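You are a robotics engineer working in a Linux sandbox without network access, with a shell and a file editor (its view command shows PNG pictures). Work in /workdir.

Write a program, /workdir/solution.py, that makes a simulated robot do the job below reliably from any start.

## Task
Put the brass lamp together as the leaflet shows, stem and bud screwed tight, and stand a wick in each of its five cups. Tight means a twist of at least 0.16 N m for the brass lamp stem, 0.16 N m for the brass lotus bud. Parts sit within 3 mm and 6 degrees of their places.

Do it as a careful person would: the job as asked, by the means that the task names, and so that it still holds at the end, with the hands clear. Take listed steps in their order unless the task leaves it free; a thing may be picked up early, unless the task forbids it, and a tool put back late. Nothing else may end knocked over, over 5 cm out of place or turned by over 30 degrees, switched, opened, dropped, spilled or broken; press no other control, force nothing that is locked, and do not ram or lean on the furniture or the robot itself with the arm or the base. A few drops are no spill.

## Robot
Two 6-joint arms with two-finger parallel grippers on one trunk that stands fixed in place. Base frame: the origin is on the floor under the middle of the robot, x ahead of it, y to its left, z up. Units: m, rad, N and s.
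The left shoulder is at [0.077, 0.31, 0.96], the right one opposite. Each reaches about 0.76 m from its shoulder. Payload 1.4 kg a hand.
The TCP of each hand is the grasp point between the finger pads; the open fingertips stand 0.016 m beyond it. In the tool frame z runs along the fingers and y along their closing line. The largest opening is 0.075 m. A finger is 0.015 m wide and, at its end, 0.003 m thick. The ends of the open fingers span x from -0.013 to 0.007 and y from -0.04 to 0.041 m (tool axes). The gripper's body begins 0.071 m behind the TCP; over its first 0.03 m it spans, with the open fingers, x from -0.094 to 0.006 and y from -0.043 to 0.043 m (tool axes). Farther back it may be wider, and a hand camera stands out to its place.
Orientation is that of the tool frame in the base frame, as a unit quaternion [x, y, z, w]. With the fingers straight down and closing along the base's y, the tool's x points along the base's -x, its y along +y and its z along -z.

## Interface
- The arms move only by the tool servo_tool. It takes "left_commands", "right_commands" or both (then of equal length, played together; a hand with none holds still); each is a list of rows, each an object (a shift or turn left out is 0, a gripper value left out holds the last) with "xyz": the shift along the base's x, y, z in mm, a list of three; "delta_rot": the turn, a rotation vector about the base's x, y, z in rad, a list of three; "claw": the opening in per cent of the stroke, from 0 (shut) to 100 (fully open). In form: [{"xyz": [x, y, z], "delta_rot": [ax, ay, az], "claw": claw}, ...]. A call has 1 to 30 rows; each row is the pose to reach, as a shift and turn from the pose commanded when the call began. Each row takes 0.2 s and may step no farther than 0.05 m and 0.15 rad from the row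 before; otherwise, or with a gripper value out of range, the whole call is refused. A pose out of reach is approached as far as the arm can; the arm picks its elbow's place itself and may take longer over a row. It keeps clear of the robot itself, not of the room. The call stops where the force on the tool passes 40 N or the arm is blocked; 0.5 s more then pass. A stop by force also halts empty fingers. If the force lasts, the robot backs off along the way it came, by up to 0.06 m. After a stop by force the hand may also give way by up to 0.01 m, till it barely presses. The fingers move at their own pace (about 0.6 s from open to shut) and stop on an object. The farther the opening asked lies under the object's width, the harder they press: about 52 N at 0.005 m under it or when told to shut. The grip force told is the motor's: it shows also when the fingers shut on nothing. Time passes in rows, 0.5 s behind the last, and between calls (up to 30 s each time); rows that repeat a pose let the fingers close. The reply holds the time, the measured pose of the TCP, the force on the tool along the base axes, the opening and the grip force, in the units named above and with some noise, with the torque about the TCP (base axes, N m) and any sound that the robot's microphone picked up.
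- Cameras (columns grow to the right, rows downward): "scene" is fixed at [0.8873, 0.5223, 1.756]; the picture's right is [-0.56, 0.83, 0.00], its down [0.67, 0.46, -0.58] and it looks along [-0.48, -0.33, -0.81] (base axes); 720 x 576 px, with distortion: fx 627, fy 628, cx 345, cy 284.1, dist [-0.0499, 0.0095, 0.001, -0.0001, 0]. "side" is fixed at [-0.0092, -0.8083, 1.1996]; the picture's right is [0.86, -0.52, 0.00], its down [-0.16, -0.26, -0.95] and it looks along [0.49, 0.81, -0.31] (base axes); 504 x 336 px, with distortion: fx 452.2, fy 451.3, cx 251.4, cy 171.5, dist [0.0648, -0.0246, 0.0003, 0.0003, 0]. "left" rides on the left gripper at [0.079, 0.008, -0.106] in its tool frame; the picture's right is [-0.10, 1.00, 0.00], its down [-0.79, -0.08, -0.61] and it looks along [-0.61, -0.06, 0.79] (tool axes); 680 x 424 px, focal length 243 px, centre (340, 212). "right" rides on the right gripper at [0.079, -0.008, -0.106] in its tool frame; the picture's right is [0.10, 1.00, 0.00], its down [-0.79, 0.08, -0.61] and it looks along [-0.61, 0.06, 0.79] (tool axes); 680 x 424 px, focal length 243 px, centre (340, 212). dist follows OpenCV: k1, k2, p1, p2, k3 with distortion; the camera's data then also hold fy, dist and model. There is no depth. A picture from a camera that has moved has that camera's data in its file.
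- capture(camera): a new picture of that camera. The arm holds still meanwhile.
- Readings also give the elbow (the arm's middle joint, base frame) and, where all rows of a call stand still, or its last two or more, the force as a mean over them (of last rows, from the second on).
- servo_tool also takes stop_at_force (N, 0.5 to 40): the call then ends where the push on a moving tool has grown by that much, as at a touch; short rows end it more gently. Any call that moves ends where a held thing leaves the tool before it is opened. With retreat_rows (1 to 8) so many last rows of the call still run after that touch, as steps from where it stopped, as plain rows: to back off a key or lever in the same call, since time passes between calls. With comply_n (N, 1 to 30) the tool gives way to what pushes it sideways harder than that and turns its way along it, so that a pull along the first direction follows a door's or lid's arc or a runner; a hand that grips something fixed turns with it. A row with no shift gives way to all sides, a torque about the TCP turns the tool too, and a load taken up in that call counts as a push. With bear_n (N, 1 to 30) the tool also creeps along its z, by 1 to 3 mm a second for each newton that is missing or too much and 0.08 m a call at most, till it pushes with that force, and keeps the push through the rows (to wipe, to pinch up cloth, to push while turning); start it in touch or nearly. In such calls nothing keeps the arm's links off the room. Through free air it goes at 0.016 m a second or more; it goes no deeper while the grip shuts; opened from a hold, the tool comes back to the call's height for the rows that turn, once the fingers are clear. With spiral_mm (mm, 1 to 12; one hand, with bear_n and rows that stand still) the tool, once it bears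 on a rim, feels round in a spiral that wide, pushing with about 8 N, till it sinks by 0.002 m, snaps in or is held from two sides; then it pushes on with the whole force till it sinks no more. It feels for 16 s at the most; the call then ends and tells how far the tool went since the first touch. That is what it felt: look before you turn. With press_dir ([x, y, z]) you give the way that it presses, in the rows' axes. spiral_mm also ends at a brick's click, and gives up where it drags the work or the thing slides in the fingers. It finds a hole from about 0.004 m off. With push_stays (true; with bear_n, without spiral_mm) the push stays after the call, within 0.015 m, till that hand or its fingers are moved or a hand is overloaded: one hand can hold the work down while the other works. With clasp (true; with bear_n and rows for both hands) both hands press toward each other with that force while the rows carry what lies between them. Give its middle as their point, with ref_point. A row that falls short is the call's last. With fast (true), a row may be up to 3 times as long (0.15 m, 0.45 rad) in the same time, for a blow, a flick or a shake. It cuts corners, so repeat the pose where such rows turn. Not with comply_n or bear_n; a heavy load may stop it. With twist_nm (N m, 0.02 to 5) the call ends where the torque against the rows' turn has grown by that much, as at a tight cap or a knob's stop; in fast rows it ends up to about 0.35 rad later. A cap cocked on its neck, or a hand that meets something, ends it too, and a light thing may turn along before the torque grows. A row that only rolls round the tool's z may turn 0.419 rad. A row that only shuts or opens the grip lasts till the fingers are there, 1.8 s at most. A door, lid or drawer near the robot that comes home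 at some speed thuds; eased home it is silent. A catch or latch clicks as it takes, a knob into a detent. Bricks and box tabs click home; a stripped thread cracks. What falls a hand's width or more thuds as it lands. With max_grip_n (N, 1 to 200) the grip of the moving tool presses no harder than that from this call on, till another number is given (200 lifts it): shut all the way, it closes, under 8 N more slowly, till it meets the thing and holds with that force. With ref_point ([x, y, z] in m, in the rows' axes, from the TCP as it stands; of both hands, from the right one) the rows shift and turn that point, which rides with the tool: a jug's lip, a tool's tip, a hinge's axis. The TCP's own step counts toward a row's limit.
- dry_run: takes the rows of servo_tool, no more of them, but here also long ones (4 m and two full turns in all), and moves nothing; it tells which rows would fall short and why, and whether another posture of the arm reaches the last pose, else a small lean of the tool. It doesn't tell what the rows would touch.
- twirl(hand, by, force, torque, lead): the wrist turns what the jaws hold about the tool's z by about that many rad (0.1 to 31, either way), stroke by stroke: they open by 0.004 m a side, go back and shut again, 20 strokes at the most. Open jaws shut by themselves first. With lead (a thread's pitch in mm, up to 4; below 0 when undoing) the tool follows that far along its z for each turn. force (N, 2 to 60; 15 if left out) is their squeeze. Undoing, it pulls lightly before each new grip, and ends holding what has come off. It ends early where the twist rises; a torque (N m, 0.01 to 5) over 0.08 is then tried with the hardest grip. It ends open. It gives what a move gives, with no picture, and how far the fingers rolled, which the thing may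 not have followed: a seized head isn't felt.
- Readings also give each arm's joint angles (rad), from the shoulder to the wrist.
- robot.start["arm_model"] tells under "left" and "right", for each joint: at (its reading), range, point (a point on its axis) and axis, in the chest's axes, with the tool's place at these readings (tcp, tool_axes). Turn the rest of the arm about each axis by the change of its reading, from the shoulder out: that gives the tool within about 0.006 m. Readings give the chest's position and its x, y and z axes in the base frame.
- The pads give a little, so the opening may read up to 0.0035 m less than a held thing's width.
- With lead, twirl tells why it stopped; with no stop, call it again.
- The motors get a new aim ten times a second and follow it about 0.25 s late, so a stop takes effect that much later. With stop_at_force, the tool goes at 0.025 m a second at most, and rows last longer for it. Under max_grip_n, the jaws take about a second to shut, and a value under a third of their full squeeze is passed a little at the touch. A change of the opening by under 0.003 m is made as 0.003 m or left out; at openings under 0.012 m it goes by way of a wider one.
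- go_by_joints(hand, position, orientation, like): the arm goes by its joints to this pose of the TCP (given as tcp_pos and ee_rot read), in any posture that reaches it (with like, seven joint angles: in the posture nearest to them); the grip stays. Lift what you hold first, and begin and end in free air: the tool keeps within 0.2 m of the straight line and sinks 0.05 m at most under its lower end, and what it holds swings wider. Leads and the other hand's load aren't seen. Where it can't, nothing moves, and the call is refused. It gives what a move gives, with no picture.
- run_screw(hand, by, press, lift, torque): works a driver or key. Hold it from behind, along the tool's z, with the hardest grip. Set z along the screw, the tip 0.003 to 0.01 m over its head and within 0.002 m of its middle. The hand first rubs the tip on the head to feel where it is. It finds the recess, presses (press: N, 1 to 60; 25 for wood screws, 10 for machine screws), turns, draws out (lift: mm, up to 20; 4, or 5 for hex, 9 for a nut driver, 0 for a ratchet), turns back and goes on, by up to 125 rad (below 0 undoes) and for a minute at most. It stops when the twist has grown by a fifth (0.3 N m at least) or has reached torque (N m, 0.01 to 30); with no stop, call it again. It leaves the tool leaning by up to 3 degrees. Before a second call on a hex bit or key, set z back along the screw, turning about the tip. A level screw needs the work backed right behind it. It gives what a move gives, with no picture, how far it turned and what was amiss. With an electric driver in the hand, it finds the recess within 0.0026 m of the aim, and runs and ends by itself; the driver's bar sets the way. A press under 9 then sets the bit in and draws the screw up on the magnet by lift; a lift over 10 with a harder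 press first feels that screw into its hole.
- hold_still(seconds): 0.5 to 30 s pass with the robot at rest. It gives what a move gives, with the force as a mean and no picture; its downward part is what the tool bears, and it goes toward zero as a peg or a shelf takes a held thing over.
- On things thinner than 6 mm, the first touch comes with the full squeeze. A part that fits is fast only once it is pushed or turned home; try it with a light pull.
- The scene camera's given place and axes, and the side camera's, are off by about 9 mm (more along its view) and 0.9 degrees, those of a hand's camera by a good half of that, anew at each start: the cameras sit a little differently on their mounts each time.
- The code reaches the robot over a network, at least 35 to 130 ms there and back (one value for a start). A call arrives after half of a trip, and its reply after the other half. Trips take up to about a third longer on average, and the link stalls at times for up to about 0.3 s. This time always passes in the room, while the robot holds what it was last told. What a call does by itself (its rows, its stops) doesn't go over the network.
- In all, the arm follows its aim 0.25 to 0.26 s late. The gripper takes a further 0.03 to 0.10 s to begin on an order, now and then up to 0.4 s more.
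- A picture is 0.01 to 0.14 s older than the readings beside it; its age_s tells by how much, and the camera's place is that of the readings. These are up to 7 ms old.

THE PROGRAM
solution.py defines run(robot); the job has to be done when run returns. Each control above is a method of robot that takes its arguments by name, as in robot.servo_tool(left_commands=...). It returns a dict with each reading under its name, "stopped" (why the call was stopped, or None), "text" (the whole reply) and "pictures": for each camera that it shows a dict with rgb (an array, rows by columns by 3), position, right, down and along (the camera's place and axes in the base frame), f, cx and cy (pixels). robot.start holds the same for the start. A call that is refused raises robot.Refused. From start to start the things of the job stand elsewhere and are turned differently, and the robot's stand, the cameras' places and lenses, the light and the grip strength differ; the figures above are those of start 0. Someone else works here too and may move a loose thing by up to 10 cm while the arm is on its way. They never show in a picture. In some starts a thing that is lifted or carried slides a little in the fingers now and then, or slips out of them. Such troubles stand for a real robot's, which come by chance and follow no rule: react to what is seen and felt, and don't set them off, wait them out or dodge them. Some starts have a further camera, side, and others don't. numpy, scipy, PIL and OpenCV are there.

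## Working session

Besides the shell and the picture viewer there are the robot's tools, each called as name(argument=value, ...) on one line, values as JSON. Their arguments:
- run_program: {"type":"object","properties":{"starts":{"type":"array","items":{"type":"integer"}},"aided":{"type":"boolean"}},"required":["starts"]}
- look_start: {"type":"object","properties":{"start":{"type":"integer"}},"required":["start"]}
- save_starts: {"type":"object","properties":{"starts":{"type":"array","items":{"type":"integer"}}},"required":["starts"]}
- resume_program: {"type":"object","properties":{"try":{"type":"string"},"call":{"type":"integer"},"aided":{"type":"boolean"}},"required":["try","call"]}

Start 0 reads:
time: 0.0
left_tcp_pos: [0.2733, 0.4467, 0.9741]
left_ee_rot: [-0.002, 1.0, 0.005, 0.001]
left_ft_force: [-0.6, 0.5, 0.2]
left_moment: [0.02, 0.01, 0.02]
left_grip_width: 0.0749
left_grip_force: 0.0
left_joint angles: [-0.515, 0.086, 0.0, 1.759, 1.29, 1.58, -0.511]
left_elbow: [0.0969, 0.321, 1.223]
right_tcp_pos: [0.2526, -0.476, 0.974]
right_ee_rot: [0.002, 1.0, -0.004, 0.001]
right_ft_force: [0.2, -0.1, -0.5]
right_moment: [-0.01, -0.01, -0.01]
right_grip_width: 0.0749
right_grip_force: 0.1
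right_joint angles: [-0.637, 0.082, 0.0, 1.765, 1.292, 1.576, -0.634]
right_elbow: [0.0929, -0.325, 1.223]
chest position: [-0.0, 0.0, 0.96]
chest axes: [[1.0, -0.0002, 0.0], [0.0002, 1.0, 0.0], [0.0, 0.0, 1.0]]
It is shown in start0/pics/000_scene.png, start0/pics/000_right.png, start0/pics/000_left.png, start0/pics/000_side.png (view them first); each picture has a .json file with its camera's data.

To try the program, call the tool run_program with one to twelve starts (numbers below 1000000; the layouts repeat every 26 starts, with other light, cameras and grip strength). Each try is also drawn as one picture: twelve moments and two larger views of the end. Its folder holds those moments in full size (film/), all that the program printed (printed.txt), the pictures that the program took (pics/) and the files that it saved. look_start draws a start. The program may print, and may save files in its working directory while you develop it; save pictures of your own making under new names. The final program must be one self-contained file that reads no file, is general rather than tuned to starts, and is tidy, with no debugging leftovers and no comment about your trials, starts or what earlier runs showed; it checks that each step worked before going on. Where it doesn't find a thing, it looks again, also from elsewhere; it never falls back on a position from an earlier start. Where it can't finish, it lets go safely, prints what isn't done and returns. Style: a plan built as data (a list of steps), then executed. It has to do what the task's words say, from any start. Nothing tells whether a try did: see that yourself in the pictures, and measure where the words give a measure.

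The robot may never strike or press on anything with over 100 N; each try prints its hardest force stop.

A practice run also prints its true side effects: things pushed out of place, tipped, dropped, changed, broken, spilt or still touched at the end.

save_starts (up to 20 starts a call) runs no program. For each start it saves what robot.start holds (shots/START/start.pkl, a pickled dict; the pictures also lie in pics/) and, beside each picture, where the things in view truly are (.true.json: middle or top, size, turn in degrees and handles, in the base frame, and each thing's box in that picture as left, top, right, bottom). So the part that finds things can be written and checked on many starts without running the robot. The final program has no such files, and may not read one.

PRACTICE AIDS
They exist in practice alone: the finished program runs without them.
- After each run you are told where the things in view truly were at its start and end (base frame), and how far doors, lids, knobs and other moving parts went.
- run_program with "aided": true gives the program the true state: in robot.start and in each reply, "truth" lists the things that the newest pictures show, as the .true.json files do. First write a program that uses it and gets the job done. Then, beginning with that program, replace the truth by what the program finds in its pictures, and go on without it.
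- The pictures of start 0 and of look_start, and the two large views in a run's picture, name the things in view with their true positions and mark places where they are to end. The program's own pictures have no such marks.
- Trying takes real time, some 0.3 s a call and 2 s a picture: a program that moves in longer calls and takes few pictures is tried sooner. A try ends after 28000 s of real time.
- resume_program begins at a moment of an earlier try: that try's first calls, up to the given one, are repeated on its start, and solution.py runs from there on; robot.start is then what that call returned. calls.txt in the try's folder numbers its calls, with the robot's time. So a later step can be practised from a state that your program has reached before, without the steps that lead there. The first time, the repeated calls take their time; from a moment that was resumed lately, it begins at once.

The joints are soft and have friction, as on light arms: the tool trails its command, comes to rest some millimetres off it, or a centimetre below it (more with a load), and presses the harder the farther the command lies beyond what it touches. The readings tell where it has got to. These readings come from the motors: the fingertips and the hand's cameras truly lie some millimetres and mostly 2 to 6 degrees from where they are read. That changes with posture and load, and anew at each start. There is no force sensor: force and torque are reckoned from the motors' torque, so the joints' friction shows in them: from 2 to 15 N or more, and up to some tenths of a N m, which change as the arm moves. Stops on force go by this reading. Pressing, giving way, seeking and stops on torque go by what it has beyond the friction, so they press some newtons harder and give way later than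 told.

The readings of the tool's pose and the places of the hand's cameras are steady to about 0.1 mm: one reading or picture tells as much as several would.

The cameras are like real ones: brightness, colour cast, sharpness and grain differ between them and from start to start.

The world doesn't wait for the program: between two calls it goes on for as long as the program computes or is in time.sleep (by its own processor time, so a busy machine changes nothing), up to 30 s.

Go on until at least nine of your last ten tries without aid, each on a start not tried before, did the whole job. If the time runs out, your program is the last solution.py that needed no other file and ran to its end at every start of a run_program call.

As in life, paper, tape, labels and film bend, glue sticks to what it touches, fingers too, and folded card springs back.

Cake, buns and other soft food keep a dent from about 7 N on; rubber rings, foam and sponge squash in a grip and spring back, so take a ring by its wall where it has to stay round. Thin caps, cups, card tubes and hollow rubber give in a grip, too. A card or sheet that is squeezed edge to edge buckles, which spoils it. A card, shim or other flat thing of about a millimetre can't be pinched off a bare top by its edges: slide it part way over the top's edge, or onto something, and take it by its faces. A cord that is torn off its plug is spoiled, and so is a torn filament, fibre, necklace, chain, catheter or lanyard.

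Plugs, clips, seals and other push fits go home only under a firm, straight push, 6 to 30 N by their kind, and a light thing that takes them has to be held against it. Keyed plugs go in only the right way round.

```bash
cd /workdir; ls -laR . | head -60; cat start0/pics/*.json; nproc; free -g; python3 -c "import sys,cv2,numpy,scipy;print(sys.version,cv2.__version__,numpy.__version__,scipy.__version__)"
```

```text
.:
total 16
drwxr-xr-x  4 agent agent 4096 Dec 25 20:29 .
drwxr-xr-x 22 root  root  4096 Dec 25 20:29 ..
drwxr-xr-x  2 agent agent 4096 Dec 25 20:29 pics
drwxr-xr-x  3 agent agent 4096 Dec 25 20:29 start0

./pics:
total 8
drwxr-xr-x 2 agent agent 4096 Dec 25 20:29 .
drwxr-xr-x 4 agent agent 4096 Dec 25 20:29 ..

./start0:
total 12
drwxr-xr-x 3 agent agent 4096 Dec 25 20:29 .
drwxr-xr-x 4 agent agent 4096 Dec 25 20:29 ..
drwxr-xr-x 2 agent agent 4096 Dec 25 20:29 pics

./start0/pics:
total 1824
drwxr-xr-x 2 agent agent   4096 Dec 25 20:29 .
drwxr-xr-x 3 agent agent   4096 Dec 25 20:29 ..
-rw-r--r-- 1 agent agent    198 Jan  1  1970 000_left.json
-rw-r--r-- 1 agent agent 402885 Jan  1  1970 000_left.png
-rw-r--r-- 1 agent agent    198 Jan  1  1970 000_right.json
-rw-r--r-- 1 agent agent 475213 Jan  1  1970 000_right.png
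-rw-r--r-- 1 agent agent    274 Jan  1  1970 000_scene.json
-rw-r--r-- 1 agent agent 679457 Jan  1  1970 000_scene.png
-rw-r--r-- 1 agent agent    277 Jan  1  1970 000_side.json
-rw-r--r-- 1 agent agent 277461 Jan  1  1970 000_side.png
{"position": [0.1934, 0.4521, 1.0808], "right": [0.0949, 0.9954, 0.011], "down": [0.7864, -0.0816, 0.6123], "along": [0.6104, -0.0494, -0.7906], "f": 243.1, "cx": 340.0, "cy": 212.0, "age_s": 0.038}{"position": [0.1724, -0.483, 1.0806], "right": [-0.0944, 0.9955, -0.0071], "down": [0.7865, 0.079, 0.6126], "along": [0.6104, 0.0522, -0.7904], "f": 243.1, "cx": 340.0, "cy": 212.0, "age_s": 0.017}{"position": [0.8873, 0.5223, 1.756], "right": [-0.5637, 0.826, 0.0], "down": [0.6731, 0.4594, -0.5796], "along": [-0.4787, -0.3267, -0.8149], "f": 627.0, "cx": 345.0, "cy": 284.1, "fy": 628.0, "dist": [-0.0499, 0.0095, 0.001, -0.0001, 0], "model": "radial", "age_s": 0.028}{"position": [-0.0092, -0.8083, 1.1996], "right": [0.8564, -0.5164, 0.0], "down": [-0.1597, -0.2648, -0.951], "along": [0.4911, 0.8144, -0.3093], "f": 452.2, "cx": 251.4, "cy": 171.5, "fy": 451.3, "dist": [0.0648, -0.0246, 0.0003, 0.0003, 0], "model": "radial", "age_s": 0.039}2
               total        used        free      shared  buff/cache   available
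Mem:               3           0           3           0           0           3
Swap:              0           0           0
3.13.15 (main, Aug  5 2026, 12:25:43) [GCC 15.3.0] 4.12.0 2.3.5 1.16.1
```

View /workdir/start0/pics/000_scene.png

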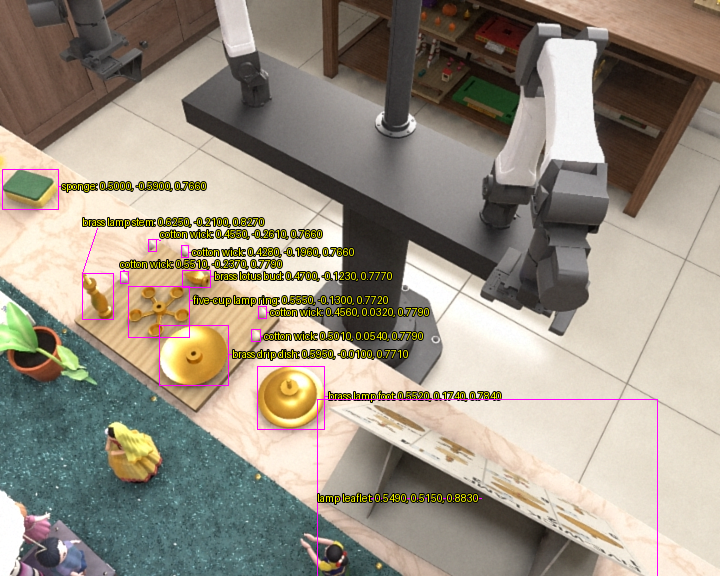

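View /workdir/start0/pics/000_right.png

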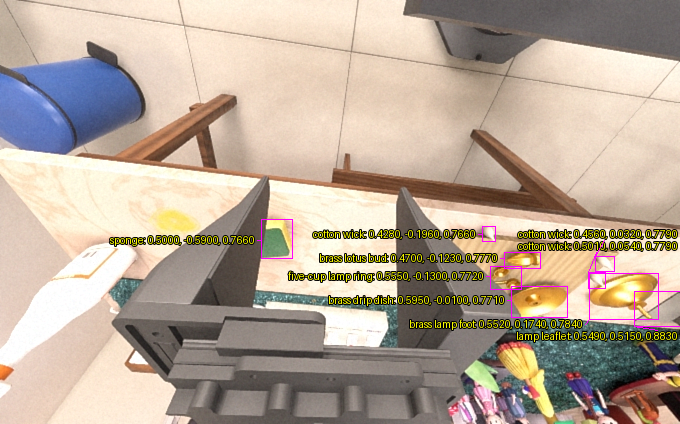

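View /workdir/start0/pics/000_left.png

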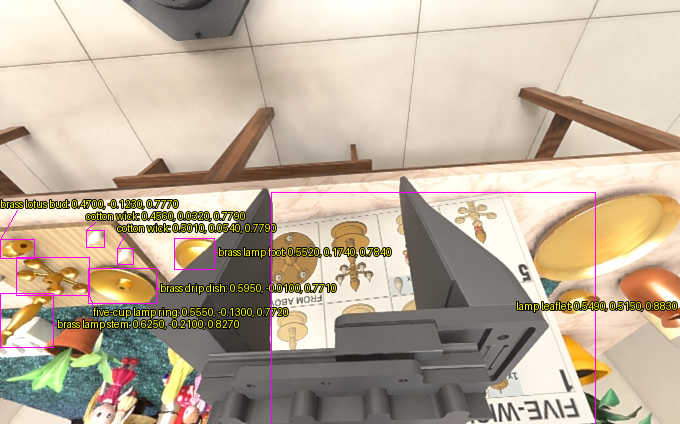

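View /workdir/start0/pics/000_side.png

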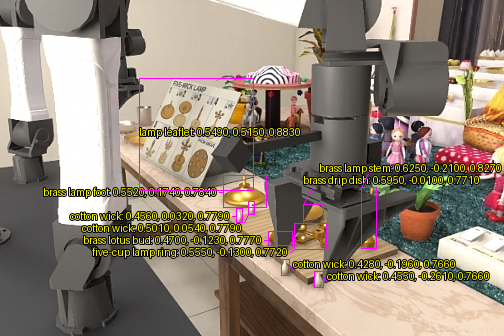

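save_starts(starts=[0,1,2,3,4,5,6,7,8,9,10,11,12])

```text
shots/0: start.pkl, pics/000_scene.true.json, pics/000_right.true.json, pics/000_left.true.json, pics/000_side.true.json
shots/1: start.pkl, pics/000_scene.true.json, pics/000_right.true.json, pics/000_left.true.json, pics/000_side.true.json
shots/2: start.pkl, pics/000_scene.true.json, pics/000_right.true.json, pics/000_left.true.json, pics/000_side.true.json
shots/3: start.pkl, pics/000_scene.true.json, pics/000_right.true.json, pics/000_left.true.json, pics/000_side.true.json
shots/4: start.pkl, pics/000_scene.true.json, pics/000_right.true.json, pics/000_left.true.json, pics/000_side.true.json
shots/5: start.pkl, pics/000_scene.true.json, pics/000_right.true.json, pics/000_left.true.json, pics/000_side.true.json
shots/6: start.pkl, pics/000_scene.true.json, pics/000_right.true.json, pics/000_left.true.json, pics/000_side.true.json
shots/7: start.pkl, pics/000_scene.true.json, pics/000_right.true.json, pics/000_left.true.json, pics/000_side.true.json
shots/8: start.pkl, pics/000_scene.true.json, pics/000_right.true.json, pics/000_left.true.json, pics/000_side.true.json
shots/9: start.pkl, pics/000_scene.true.json, pics/000_right.true.json, pics/000_left.true.json, pics/000_side.true.json
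shots/10: start.pkl, pics/000_scene.true.json, pics/000_right.true.json, pics/000_left.true.json, pics/000_side.true.json
shots/11: start.pkl, pics/000_scene.true.json, pics/000_right.true.json, pics/000_left.true.json, pics/000_side.true.json
shots/12: start.pkl, pics/000_scene.true.json, pics/000_right.true.json, pics/000_left.true.json, pics/000_side.true.json
```

save_starts(starts=[13,14,15,16,17,18,19,20,21,22,23,24,25])

```text
shots/13: start.pkl, pics/000_scene.true.json, pics/000_right.true.json, pics/000_left.true.json, pics/000_side.true.json
shots/14: start.pkl, pics/000_scene.true.json, pics/000_right.true.json, pics/000_left.true.json, pics/000_side.true.json
shots/15: start.pkl, pics/000_scene.true.json, pics/000_right.true.json, pics/000_left.true.json, pics/000_side.true.json
shots/16: start.pkl, pics/000_scene.true.json, pics/000_right.true.json, pics/000_left.true.json, pics/000_side.true.json
shots/17: start.pkl, pics/000_scene.true.json, pics/000_right.true.json, pics/000_left.true.json, pics/000_side.true.json
shots/18: start.pkl, pics/000_scene.true.json, pics/000_right.true.json, pics/000_left.true.json, pics/000_side.true.json
shots/19: start.pkl, pics/000_scene.true.json, pics/000_right.true.json, pics/000_left.true.json, pics/000_side.true.json
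shots/20: start.pkl, pics/000_scene.true.json, pics/000_right.true.json, pics/000_left.true.json, pics/000_side.true.json
shots/21: start.pkl, pics/000_scene.true.json, pics/000_right.true.json, pics/000_left.true.json, pics/000_side.true.json
shots/22: start.pkl, pics/000_scene.true.json, pics/000_right.true.json, pics/000_left.true.json, pics/000_side.true.json
shots/23: start.pkl, pics/000_scene.true.json, pics/000_right.true.json, pics/000_left.true.json, pics/000_side.true.json
shots/24: start.pkl, pics/000_scene.true.json, pics/000_right.true.json, pics/000_left.true.json, pics/000_side.true.json
shots/25: start.pkl, pics/000_scene.true.json, pics/000_right.true.json, pics/000_left.true.json, pics/000_side.true.json
```

```bash
cd /workdir; ls -R shots/0; cat shots/0/pics/000_scene.true.json; python3 -c "
import pickle
d=pickle.load(open('shots/0/start.pkl','rb'))
for k,v in d.items():
    if k=='pictures':
        for c,p in v.items(): print(c,{kk:(vv if kk!='rgb' else vv.shape) for kk,vv in p.items()})
    else: print(k,':',v)
"
```

```text
shots/0:
pics
start.pkl

shots/0/pics:
000_left.json
000_left.png
000_left.true.json
000_right.json
000_right.png
000_right.true.json
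000_scene.json
000_scene.png
000_scene.true.json
000_side.json
000_side.png
000_side.true.json
{"time_s": 0.0, "things": [{"name": "brass lamp foot", "centre": [0.552, 0.174, 0.784], "size": [0.116, 0.116, 0.068], "yaw": -66.0, "tilt": 0, "foot_top_z": [0.75, 0.818], "box": [257, 366, 324, 429]}, {"name": "brass drip dish", "centre": [0.595, -0.01, 0.771], "size": [0.12, 0.12, 0.014], "yaw": -90.0, "tilt": 0, "foot_top_z": [0.764, 0.778], "box": [159, 325, 228, 385]}, {"name": "five-cup lamp ring", "centre": [0.555, -0.13, 0.772], "size": [0.114, 0.111, 0.016], "yaw": -90.0, "tilt": 0, "foot_top_z": [0.764, 0.78], "box": [128, 286, 189, 337]}, {"name": "cotton wick", "centre": [0.501, 0.054, 0.779], "size": [0.015, 0.015, 0.031], "yaw": 169.0, "tilt": 0, "foot_top_z": [0.764, 0.795], "box": [251, 329, 260, 341]}, {"name": "cotton wick", "centre": [0.456, 0.032, 0.779], "size": [0.015, 0.015, 0.031], "yaw": 176.0, "tilt": 0, "foot_top_z": [0.764, 0.795], "box": [258, 306, 266, 318]}, {"name": "cotton wick", "centre": [0.428, -0.196, 0.766], "size": [0.015, 0.015, 0.031], "yaw": -43.0, "tilt": 0, "foot_top_z": [0.75, 0.781], "box": [181, 245, 188, 257]}, {"name": "cotton wick", "centre": [0.455, -0.261, 0.766], "size": [0.015, 0.015, 0.031], "yaw": -61.0, "tilt": 0, "foot_top_z": [0.75, 0.781], "box": [148, 239, 156, 251]}, {"name": "cotton wick", "centre": [0.551, -0.237, 0.779], "size": [0.015, 0.015, 0.031], "yaw": -89.0, "tilt": 0, "foot_top_z": [0.764, 0.795], "box": [120, 271, 128, 283]}, {"name": "brass lamp stem", "centre": [0.625, -0.21, 0.827], "size": [0.027, 0.027, 0.127], "yaw": -90.0, "tilt": 0, "foot_top_z": [0.764, 0.891], "box": [82, 273, 113, 319]}, {"name": "brass lotus bud", "centre": [0.47, -0.123, 0.777], "size": [0.027, 0.027, 0.053], "yaw": -165.0,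 "tilt": 90, "foot_top_z": [0.761, 0.793], "box": [182, 270, 210, 287]}, {"name": "lamp leaflet", "centre": [0.549, 0.515, 0.883], "size": [0.42, 0.193, 0.265], "yaw": -85.0, "tilt": 0, "foot_top_z": [0.75, 1.015], "box": [317, 399, 657, 592]}, {"name": "sponge", "centre": [0.5, -0.59, 0.766], "corners": [[0.54, -0.626, 0.753], [0.517, -0.539, 0.753], [0.459, -0.555, 0.753], [0.483, -0.641, 0.779]], "top_z": 0.782, "box": [2, 169, 58, 209]}]}stopped : None
text : time: 0.0
left_tcp_pos: [0.2733, 0.4467, 0.9741]
left_ee_rot: [-0.002, 1.0, 0.005, 0.001]
left_ft_force: [-0.6, 0.5, 0.2]
left_moment: [0.02, 0.01, 0.02]
left_grip_width: 0.0749
left_grip_force: 0.0
left_joint angles: [-0.515, 0.086, 0.0, 1.759, 1.29, 1.58, -0.511]
left_elbow: [0.0969, 0.321, 1.223]
right_tcp_pos: [0.2526, -0.476, 0.974]
right_ee_rot: [0.002, 1.0, -0.004, 0.001]
right_ft_force: [0.2, -0.1, -0.5]
right_moment: [-0.01, -0.01, -0.01]
right_grip_width: 0.0749
right_grip_force: 0.1
right_joint angles: [-0.637, 0.082, 0.0, 1.765, 1.292, 1.576, -0.634]
right_elbow: [0.0929, -0.325, 1.223]
chest position: [-0.0, 0.0, 0.96]
chest axes: [[1.0, -0.0002, 0.0], [0.0002, 1.0, 0.0], [0.0, 0.0, 1.0]]
time : 0.0
left_tcp_pos : [0.2733, 0.4467, 0.9741]
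left_ee_rot : [-0.002, 1.0, 0.005, 0.001]
left_ft_force : [-0.6, 0.5, 0.2]
left_moment : [0.02, 0.01, 0.02]
left_grip_width : 0.0749
left_grip_force : 0.0
left_joint angles : [-0.515, 0.086, 0.0, 1.759, 1.29, 1.58, -0.511]
left_elbow : [0.0969, 0.321, 1.223]
right_tcp_pos : [0.2526, -0.476, 0.974]
right_ee_rot : [0.002, 1.0, -0.004, 0.001]
right_ft_force : [0.2, -0.1, -0.5]
right_moment : [-0.01, -0.01, -0.01]
right_grip_width : 0.0749
right_grip_force : 0.1
right_joint angles : [-0.637, 0.082, 0.0, 1.765, 1.292, 1.576, -0.634]
right_elbow : [0.0929, -0.325, 1.223]
chest position : [-0.0, 0.0, 0.96]
chest axes : [[1.0, -0.0002, 0.0], [0.0002, 1.0, 0.0], [0.0, 0.0, 1.0]]
scene {'position': array([0.8873, 0.5223, 1.756 ]), 'right': array([-0.5637,  0.826 ,  0.    ]), 'down': array([ 0.6731,  0.4594, -0.5796]), 'along': array([-0.4787, -0.3267, -0.8149]), 'f': 627.0, 'cx': 345.0, 'cy': 284.1, 'fy': 628.0, 'dist': array([-0.0499,  0.0095,  0.001 , -0.0001,  0.    ]), 'model': 'radial', 'age_s': 0.028, 'rgb': (576, 720, 3)}
right {'position': array([ 0.1724, -0.483 ,  1.0806]), 'right': array([-0.0944,  0.9955, -0.0071]), 'down': array([0.7865, 0.079 , 0.6126]), 'along': array([ 0.6104,  0.0522, -0.7904]), 'f': 243.1, 'cx': 340.0, 'cy': 212.0, 'age_s': 0.017, 'rgb': (424, 680, 3)}
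left {'position': array([0.1934, 0.4521, 1.0808]), 'right': array([0.0949, 0.9954, 0.011 ]), 'down': array([ 0.7864, -0.0816,  0.6123]), 'along': array([ 0.6104, -0.0494, -0.7906]), 'f': 243.1, 'cx': 340.0, 'cy': 212.0, 'age_s': 0.038, 'rgb': (424, 680, 3)}
side {'position': array([-0.0092, -0.8083,  1.1996]), 'right': array([ 0.8564, -0.5164,  0.    ]), 'down': array([-0.1597, -0.2648, -0.951 ]), 'along': array([ 0.4911,  0.8144, -0.3093]), 'f': 452.2, 'cx': 251.4, 'cy': 171.5, 'fy': 451.3, 'dist': array([ 0.0648, -0.0246,  0.0003,  0.0003,  0.    ]), 'model': 'radial', 'age_s': 0.039, 'rgb': (336, 504, 3)}
arm_model : {'left': {'at': [-0.514, 0.08552, 0.0, 1.75982, 1.28945, 1.5797, -0.51121], 'range': [[-2.58309, 3.01942], [-1.53589, 2.05949], [0.0, 0.0], [0.03491, 3.05433], [-1.53589, 1.53589], [0.03491, 3.10669], [-2.05949, 2.05949]], 'point': [[0.06, 0.3, -0.0409], [0.0774, 0.3098, 0.0], [0.0774, 0.3098, 0.0], [0.0971, 0.3209, 0.263], [0.3166, 0.4448, 0.2544], [0.3514, 0.4645, 0.1806], [0.317, 0.4455, 0.1451]], 'axis': [[0.0, 0.0, -1.0], [-0.4917, 0.8708, 0.0], [0.0, 0.0, 0.0], [-0.4917, 0.8708, 0.0], [-0.4917, 0.8708, 0.0], [0.8708, 0.4917, 0.0067], [-0.0015, -0.0111, 0.9999]], 'slides': [False, False, False, False, False, False, False], 'tcp': [0.2732, 0.4468, 0.014], 'tool_axes': [[-1.0, -0.0028, -0.0015], [-0.0028, 0.9999, 0.0111], [0.0015, 0.0111, -0.9999]]}, 'right': {'at': [-0.63687, 0.08133, 0.0, 1.764, 1.29102, 1.57551, -0.6339], 'range': [[-2.58309, 3.01942], [-1.53589, 2.05949], [0.0, 0.0], [0.03491, 3.05433], [-1.53589, 1.53589], [0.03491, 3.10669], [-2.05949, 2.05949]], 'point': [[0.06, -0.3, -0.0409], [0.0761, -0.3119, 0.0], [0.0761, -0.3119, 0.0], [0.0933, -0.3246, 0.2631], [0.296, -0.4746, 0.2545], [0.3281, -0.4983, 0.1807], [0.2964, -0.475, 0.1452]],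 'axis': [[0.0, 0.0, 1.0], [0.5947, 0.804, 0.0], [0.0, 0.0, 0.0], [0.5947, 0.804, 0.0], [0.5947, 0.804, 0.0], [-0.8039, 0.5947, -0.0053], [0.0014, -0.0069, -1.0]], 'slides': [False, False, False, False, False, False, False], 'tcp': [0.2526, -0.4758, 0.0141], 'tool_axes': [[-1.0, 0.0029, -0.0015], [0.0029, 1.0, -0.0069], [0.0014, -0.0069, -1.0]]}}
```

```bash
cd /workdir; python3 -c "
import json,glob,os
for s in range(26):
    seen={}
    for c in ['scene','left','right','side']:
        f=f'shots/{s}/pics/000_{c}.true.json'
        if not os.path.exists(f): continue
        for t in json.load(open(f))['things']:
            seen[(t['name'],tuple(t['centre']))]=t
    cam=json.load(open(f'shots/{s}/pics/000_scene.json'))
    print('==',s,cam['position'],os.path.exists(f'shots/{s}/pics/000_side.png'))
    for (n,c),t in sorted(seen.items()):
        print('  ',n[:22].ljust(22),c,t.get('size'),t.get('yaw'),t.get('tilt'),t.get('foot_top_z'))
" > layouts.txt; head -170 layouts.txt
```

```text
== 0 [0.8873, 0.5223, 1.756] True
   brass drip dish        (0.595, -0.01, 0.771) [0.12, 0.12, 0.014] -90.0 0 [0.764, 0.778]
   brass lamp foot        (0.552, 0.174, 0.784) [0.116, 0.116, 0.068] -66.0 0 [0.75, 0.818]
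   brass lamp stem        (0.625, -0.21, 0.827) [0.027, 0.027, 0.127] -90.0 0 [0.764, 0.891]
   brass lotus bud        (0.47, -0.123, 0.777) [0.027, 0.027, 0.053] -165.0 90 [0.761, 0.793]
   cotton wick            (0.428, -0.196, 0.766) [0.015, 0.015, 0.031] -43.0 0 [0.75, 0.781]
   cotton wick            (0.455, -0.261, 0.766) [0.015, 0.015, 0.031] -61.0 0 [0.75, 0.781]
   cotton wick            (0.456, 0.032, 0.779) [0.015, 0.015, 0.031] 176.0 0 [0.764, 0.795]
   cotton wick            (0.501, 0.054, 0.779) [0.015, 0.015, 0.031] 169.0 0 [0.764, 0.795]
   cotton wick            (0.551, -0.237, 0.779) [0.015, 0.015, 0.031] -89.0 0 [0.764, 0.795]
   five-cup lamp ring     (0.555, -0.13, 0.772) [0.114, 0.111, 0.016] -90.0 0 [0.764, 0.78]
   lamp leaflet           (0.549, 0.515, 0.883) [0.42, 0.193, 0.265] -85.0 0 [0.75, 1.015]
   sponge                 (0.5, -0.59, 0.766) None None None None
== 1 [0.8085, 0.7877, 1.5723] True
   brass drip dish        (0.445, 0.04, 0.771) [0.12, 0.12, 0.014] -90.0 0 [0.764, 0.778]
   brass lamp foot        (0.459, 0.229, 0.784) [0.116, 0.116, 0.068] -135.0 0 [0.75, 0.818]
   brass lamp stem        (0.475, -0.16, 0.827) [0.027, 0.027, 0.127] -90.0 0 [0.764, 0.891]
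   brass lotus bud        (0.496, -0.1, 0.777) [0.027, 0.027, 0.053] -88.0 90 [0.761, 0.793]
   carousel switch        (0.624, -0.379, 0.802) None None None None
   cotton wick            (0.276, -0.171, 0.766) [0.015, 0.015, 0.031] 171.0 0 [0.75, 0.781]
   cotton wick            (0.291, 0.124, 0.766) [0.015, 0.015, 0.031] 138.0 0 [0.75, 0.781]
   cotton wick            (0.338, 0.105, 0.779) [0.015, 0.015, 0.031] 17.0 0 [0.764, 0.795]
   cotton wick            (0.362, -0.001, 0.779) [0.015, 0.015, 0.031] 75.0 0 [0.764, 0.795]
   cotton wick            (0.401, -0.219, 0.756) [0.015, 0.015, 0.031] 12.0 94 [0.746, 0.767]
   five-cup lamp ring     (0.406, -0.08, 0.772) [0.114, 0.111, 0.016] -90.0 0 [0.764, 0.78]
   lamp parts board       (0.405, -0.045, 0.762) [0.31, 0.23, 0.025] -90.0 0 [0.75, 0.775]
   lights switch          (0.625, -0.426, 0.802) None None None None
   speed dial             (0.625, -0.493, 0.813) None None None None
   sponge                 (0.35, -0.54, 0.766) None None None None
   yellow sari doll       (0.642, 0.101, 0.841) [0.085, 0.075, 0.17] 90.0 0 [0.756, 0.926]
== 2 [0.8728, -0.5902, 1.4981] True
   brass drip dish        (0.474, 0.059, 0.771) [0.12, 0.12, 0.014] 9.0 0 [0.764, 0.778]
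   brass lamp foot        (0.429, 0.253, 0.784) [0.116, 0.116, 0.068] -159.0 0 [0.75, 0.818]
   brass lamp stem        (0.475, -0.16, 0.827) [0.027, 0.027, 0.127] -90.0 0 [0.764, 0.891]
   brass lotus bud        (0.542, -0.12, 0.769) [0.027, 0.027, 0.053] -10.0 96 [0.748, 0.789]
   carousel switch        (0.624, -0.379, 0.802) None None None None
   cotton wick            (0.335, 0.121, 0.766) [0.015, 0.015, 0.031] -48.0 0 [0.75, 0.781]
   cotton wick            (0.35, -0.209, 0.766) [0.015, 0.015, 0.031] -38.0 0 [0.75, 0.781]
   cotton wick            (0.376, 0.066, 0.779) [0.015, 0.015, 0.031] 57.0 0 [0.764, 0.795]
   cotton wick            (0.383, -0.227, 0.756) [0.015, 0.015, 0.031] 156.0 99 [0.744, 0.768]
   cotton wick            (0.438, -0.161, 0.779) [0.015, 0.015, 0.031] -15.0 0 [0.764, 0.795]
   five-cup lamp ring     (0.406, -0.08, 0.772) [0.114, 0.111, 0.016] -90.0 0 [0.764, 0.78]
   lamp parts board       (0.405, -0.045, 0.762) [0.31, 0.23, 0.025] -90.0 0 [0.75, 0.775]
   lights switch          (0.625, -0.426, 0.802) None None None None
   speed dial             (0.625, -0.493, 0.813) None None None None
   sponge                 (0.35, -0.54, 0.766) None None None None
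   yellow sari doll       (0.642, 0.101, 0.841) [0.085, 0.075, 0.17] 90.0 0 [0.756, 0.926]
== 3 [1.0056, 0.7029, 1.4388] True
   brass drip dish        (0.491, -0.112, 0.771) [0.12, 0.12, 0.014] -91.0 0 [0.764, 0.778]
   brass lamp foot        (0.436, 0.069, 0.784) [0.116, 0.116, 0.068] -51.0 0 [0.75, 0.818]
   brass lamp stem        (0.518, -0.313, 0.827) [0.027, 0.027, 0.127] -91.0 0 [0.764, 0.891]
   brass lotus bud        (0.576, -0.293, 0.765) [0.027, 0.027, 0.053] -53.0 112 [0.738, 0.791]
   cotton wick            (0.311, -0.112, 0.757) [0.015, 0.015, 0.031] 90.0 91 [0.746, 0.768]
   cotton wick            (0.365, -0.244, 0.779) [0.015, 0.015, 0.031] -140.0 0 [0.764, 0.795]
   cotton wick            (0.39, -0.15, 0.779) [0.015, 0.015, 0.031] 149.0 0 [0.764, 0.795]
   cotton wick            (0.403, -0.102, 0.779) [0.015, 0.015, 0.031] -156.0 0 [0.764, 0.795]
   cotton wick            (0.572, -0.228, 0.766) [0.015, 0.015, 0.031] -173.0 0 [0.75, 0.781]
   five-cup lamp ring     (0.45, -0.232, 0.772) [0.114, 0.111, 0.016] -91.0 0 [0.764, 0.78]
   lamp leaflet           (0.429, 0.401, 0.883) [0.42, 0.193, 0.265] -92.0 0 [0.75, 1.015]
   lamp parts board       (0.45, -0.197, 0.762) [0.31, 0.23, 0.025] -91.0 0 [0.75, 0.775]
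   small potted plant     (0.673, -0.264, 0.825) [0.225, 0.105, 0.138] -90.0 0 [0.756, 0.894]
   swing switch           (0.674, -0.435, 0.802) None None None None
   umbrella switch        (0.674, -0.482, 0.802) None None None None
== 4 [-0.0812, 0.8986, 1.4848] True
   brass drip dish        (0.49, 0.0, 0.771) [0.12, 0.12, 0.014] -93.0 0 [0.764, 0.778]
   brass lamp foot        (0.422, 0.216, 0.784) [0.116, 0.116, 0.068] 169.0 0 [0.75, 0.818]
   brass lamp stem        (0.509, -0.202, 0.827) [0.027, 0.027, 0.127] -93.0 0 [0.764, 0.891]
   brass lotus bud        (0.568, -0.18, 0.763) [0.027, 0.027, 0.053] 10.0 90 [0.747, 0.779]
   cotton wick            (0.309, 0.003, 0.757) [0.015, 0.015, 0.031] 85.0 91 [0.746, 0.768]
   cotton wick            (0.34, -0.241, 0.766) [0.015, 0.015, 0.031] 40.0 0 [0.75, 0.781]
   cotton wick            (0.34, -0.132, 0.779) [0.015, 0.015, 0.031] -79.0 0 [0.764, 0.795]
   cotton wick            (0.399, 0.025, 0.779) [0.015, 0.015, 0.031] -59.0 0 [0.764, 0.795]
   cotton wick            (0.433, -0.262, 0.757) [0.015, 0.015, 0.031] 177.0 91 [0.747, 0.766]
   five-cup lamp ring     (0.444, -0.118, 0.772) [0.114, 0.111, 0.016] -93.0 0 [0.764, 0.78]
   lamp parts board       (0.446, -0.083, 0.762) [0.31, 0.23, 0.025] -93.0 0 [0.75, 0.775]
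   sponge                 (0.4, -0.59, 0.766) None None None None
== 5 [0.9064, 1.0254, 1.5002] True
   brass drip dish        (0.462, 0.134, 0.771) [0.12, 0.12, 0.014] 102.0 0 [0.764, 0.778]
   brass lamp foot        (0.385, 0.302, 0.784) [0.116, 0.116, 0.068] -128.0 0 [0.75, 0.818]
   brass lamp stem        (0.474, -0.097, 0.827) [0.027, 0.027, 0.127] -93.0 0 [0.764, 0.891]
   brass lotus bud        (0.38, -0.118, 0.777) [0.027, 0.027, 0.053] -7.0 90 [0.761, 0.793]
   carousel switch        (0.624, -0.329, 0.802) None None None None
   cotton wick            (0.304, 0.139, 0.779) [0.015, 0.015, 0.031] -101.0 0 [0.764, 0.795]
   cotton wick            (0.31, 0.004, 0.779) [0.015, 0.015, 0.031] -156.0 0 [0.764, 0.795]
   cotton wick            (0.314, 0.078, 0.779) [0.015, 0.015, 0.031] -150.0 0 [0.764, 0.795]
   cotton wick            (0.497, 0.009, 0.779) [0.015, 0.015, 0.031] 44.0 0 [0.764, 0.795]
   cotton wick            (0.502, -0.137, 0.779) [0.015, 0.015, 0.031] -8.0 0 [0.764, 0.795]
   five-cup lamp ring     (0.409, -0.014, 0.772) [0.114, 0.111, 0.016] -93.0 0 [0.764, 0.78]
   lamp parts board       (0.411, 0.021, 0.762) [0.31, 0.23, 0.025] -93.0 0 [0.75, 0.775]
   lights switch          (0.625, -0.376, 0.802) None None None None
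   speed dial             (0.625, -0.443, 0.813) None None None None
   sponge                 (0.35, -0.49, 0.766) None None None None
   yellow sari doll       (0.642, 0.151, 0.841) [0.085, 0.075, 0.17] 90.0 0 [0.756, 0.926]
== 6 [1.1312, 0.987, 1.883] True
   brass drip dish        (0.545, -0.027, 0.771) [0.12, 0.12, 0.014] -93.0 0 [0.764, 0.778]
   brass lamp foot        (0.532, 0.199, 0.784) [0.116, 0.116, 0.068] 24.0 0 [0.75, 0.818]
   brass lamp stem        (0.565, -0.228, 0.827) [0.027, 0.027, 0.127] -93.0 0 [0.764, 0.891]
   brass lotus bud        (0.517, -0.24, 0.777) [0.027, 0.027, 0.053] -85.0 90 [0.761, 0.793]
   cotton wick            (0.399, -0.228, 0.779) [0.015, 0.015, 0.031] -6.0 0 [0.764, 0.795]
   cotton wick            (0.44, -0.034, 0.779) [0.015, 0.015, 0.031] -29.0 0 [0.764, 0.795]
   cotton wick            (0.461, -0.004, 0.779) [0.015, 0.015, 0.031] 93.0 0 [0.764, 0.795]
   cotton wick            (0.631, -0.17, 0.76) [0.015, 0.015, 0.031] 82.0 73 [0.747, 0.774]
   cotton wick            (0.632, -0.13, 0.761) [0.015, 0.015, 0.031] 132.0 71 [0.747, 0.775]
   five-cup lamp ring     (0.5, -0.144, 0.772) [0.114, 0.111, 0.016] -93.0 0 [0.764, 0.78]
   lamp parts board       (0.501, -0.109, 0.762) [0.31, 0.23, 0.025] -93.0 0 [0.75, 0.775]
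   sponge                 (0.45, -0.59, 0.766) None None None None
== 7 [0.9436, 0.6849, 1.8326] True
   brass drip dish        (0.48, 0.058, 0.771) [0.12, 0.12, 0.014] 2.0 0 [0.764, 0.778]
   brass lamp foot        (0.473, 0.232, 0.784) [0.116, 0.116, 0.068] -113.0 0 [0.75, 0.818]
   brass lamp stem        (0.525, -0.16, 0.827) [0.027, 0.027, 0.127] -90.0 0 [0.764, 0.891]
   brass lotus bud        (0.473, -0.197, 0.777) [0.027, 0.027, 0.053] -109.0 90 [0.761, 0.793]
   carousel switch        (0.674, -0.379, 0.802) None None None None
   cotton wick            (0.369, 0.124, 0.766) [0.015, 0.015, 0.031] 102.0 0 [0.75, 0.781]
   cotton wick            (0.378, -0.213, 0.766) [0.015, 0.015, 0.031] 145.0 0 [0.75, 0.781]
   cotton wick            (0.565, -0.1, 0.779) [0.015, 0.015, 0.031] -56.0 0 [0.764, 0.795]
   cotton wick            (0.586, -0.195, 0.765) [0.015, 0.015, 0.031] 99.0 58 [0.749, 0.781]
   cotton wick            (0.586, 0.055, 0.764) [0.015, 0.015, 0.031] -105.0 75 [0.75, 0.778]
   five-cup lamp ring     (0.456, -0.08, 0.772) [0.114, 0.111, 0.016] -90.0 0 [0.764, 0.78]
   lamp parts board       (0.455, -0.045, 0.762) [0.31, 0.23, 0.025] -90.0 0 [0.75, 0.775]
   lights switch          (0.675, -0.426, 0.802) None None None None
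   speed dial             (0.675, -0.493, 0.813) None None None None
   sponge                 (0.4, -0.54, 0.766) None None None None
== 8 [0.6972, -0.4301, 1.7442] True
   brass drip dish        (0.445, -0.01, 0.771) [0.12, 0.12, 0.014] -90.0 0 [0.764, 0.778]
   brass lamp foot        (0.419, 0.18, 0.784) [0.116, 0.116, 0.068] 116.0 0 [0.75, 0.818]
   brass lamp stem        (0.475, -0.21, 0.827) [0.027, 0.027, 0.127] -90.0 0 [0.764, 0.891]
   brass lotus bud        (0.413, -0.226, 0.777) [0.027, 0.027, 0.053] 22.0 90 [0.761, 0.793]
   carousel switch        (0.624, -0.429, 0.802) None None None None
   cotton wick            (0.265, -0.141, 0.756) [0.015, 0.015, 0.031] 91.0 94 [0.746, 0.767]
   cotton wick            (0.344, -0.02, 0.779) [0.015, 0.015, 0.031] -144.0 0 [0.764, 0.795]
   cotton wick            (0.374, -0.24, 0.779) [0.015, 0.015, 0.031] -162.0 0 [0.764, 0.795]
   cotton wick            (0.493, -0.134, 0.779) [0.015, 0.015, 0.031] -36.0 0 [0.764, 0.795]
   cotton wick            (0.525, -0.041, 0.768) [0.015, 0.015, 0.031] -89.0 31 [0.751, 0.785]
   five-cup lamp ring     (0.405, -0.13, 0.772) [0.114, 0.111, 0.016] -90.0 0 [0.764, 0.78]
   lamp parts board       (0.405, -0.095, 0.762) [0.31, 0.23, 0.025] -90.0 0 [0.75, 0.775]
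   lights switch          (0.625, -0.476, 0.802) None None None None
   speed dial             (0.625, -0.543, 0.813) None None None None
   sponge                 (0.35, -0.59, 0.766) None None None None
   yellow sari doll       (0.642, 0.051, 0.841) [0.085, 0.075, 0.17] 90.0 0 [0.756, 0.926]
== 9 [0.8684, -0.4455, 1.7771] True
   brass drip dish        (0.604, -0.075, 0.771) [0.12, 0.12, 0.014] 176.0 0 [0.764, 0.778]
   brass lamp foot        (0.5, 0.096, 0.784) [0.116, 0.116, 0.068] 41.0 0 [0.75, 0.818]
   brass lamp stem        (0.575, -0.31, 0.827) [0.027, 0.027, 0.127] -90.0 0 [0.764, 0.891]
   brass lotus bud        (0.479, -0.027, 0.763) [0.027, 0.027, 0.053] 102.0 96 [0.742, 0.783]
   cotton wick            (0.361, -0.21, 0.756) [0.015, 0.015, 0.031] 76.0 99 [0.744, 0.768]
   cotton wick            (0.379, -0.342, 0.766) [0.015, 0.015, 0.031] 88.0 0 [0.75, 0.781]
   cotton wick            (0.461, -0.107, 0.779) [0.015, 0.015, 0.031] -143.0 0 [0.764, 0.795]
   cotton wick            (0.507, -0.141, 0.779) [0.015, 0.015, 0.031] 110.0 0 [0.764, 0.795]
   cotton wick            (0.625, -0.336, 0.768) [0.015, 0.015, 0.031] 74.0 37 [0.75, 0.786]
   five-cup lamp ring     (0.505, -0.23, 0.772) [0.114, 0.111, 0.016] -90.0 0 [0.764, 0.78]
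   lamp parts board       (0.505, -0.195, 0.762) [0.31, 0.23, 0.025] -90.0 0 [0.75, 0.775]
   sponge                 (0.45, -0.69, 0.766) None None None None
== 10 [0.9388, 0.8536, 1.4945] True
   brass drip dish        (0.444, -0.058, 0.771) [0.12, 0.12, 0.014] -91.0 0 [0.764, 0.778]
   brass lamp foot        (0.421, 0.141, 0.784) [0.116, 0.116, 0.068] 105.0 0 [0.75, 0.818]
   brass lamp stem        (0.471, -0.258, 0.827) [0.027, 0.027, 0.127] -91.0 0 [0.764, 0.891]
   brass lotus bud        (0.316, -0.281, 0.777) [0.027, 0.027, 0.053] -160.0 90 [0.761, 0.793]
   carousel switch        (0.624, -0.479, 0.802) None None None None
   cotton wick            (0.262, 0.011, 0.756) [0.015, 0.015, 0.031] -75.0 94 [0.746, 0.767]
   cotton wick            (0.296, -0.232, 0.779) [0.015, 0.015, 0.031] 84.0 0 [0.764, 0.795]
   cotton wick            (0.352, -0.079, 0.779) [0.015, 0.015, 0.031] -151.0 0 [0.764, 0.795]
   cotton wick            (0.506, -0.152, 0.779) [0.015, 0.015, 0.031] -165.0 0 [0.764, 0.795]
   cotton wick            (0.525, -0.016, 0.769) [0.015, 0.015, 0.031] -90.0 23 [0.752, 0.786]
   five-cup lamp ring     (0.403, -0.177, 0.772) [0.114, 0.111, 0.016] -91.0 0 [0.764, 0.78]
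   lamp parts board       (0.403, -0.142, 0.762) [0.31, 0.23, 0.025] -91.0 0 [0.75, 0.775]
   small potted plant     (0.623, -0.214, 0.825) [0.225, 0.105, 0.138] -90.0 0 [0.756, 0.894]
   swing switch           (0.624, -0.385, 0.802) None None None None
   umbrella switch        (0.624, -0.432, 0.802) None None None None
   yellow sari doll       (0.642, 0.001, 0.841) [0.085, 0.075, 0.17] 90.0 0 [0.756, 0.926]
== 11 [0.0297, -0.0125, 1.4822] True
```

```bash
cd /workdir; mkdir -p v; python3 -c "
import pickle,cv2,numpy as np
for k in range(5):
    ims=[]
    for s in range(k*6,k*6+6):
        if s<26:
            d=pickle.load(open(f'shots/{s}/start.pkl','rb'))
            im=d['scene']['rgb'][:,:,::-1].copy()
            im=cv2.resize(im,(640,512))
            cv2.putText(im,str(s),(10,30),0,1,(0,0,255),2)
        else: im=np.zeros((512,640,3),np.uint8)
        ims.append(im)
    cv2.imwrite(f'v/scenes{k}.png',np.vstack([np.hstack(ims[:3]),np.hstack(ims[3:])]))
"
```

```text
Traceback (most recent call last):
  File "<string>", line 8, in <module>
    im=d['scene']['rgb'][:,:,::-1].copy()
       ~^^^^^^^^^
KeyError: 'scene'
```

View /workdir/v/scenes0.png

```text
The path /workdir/v/scenes0.png does not exist. Please provide a valid path.
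```

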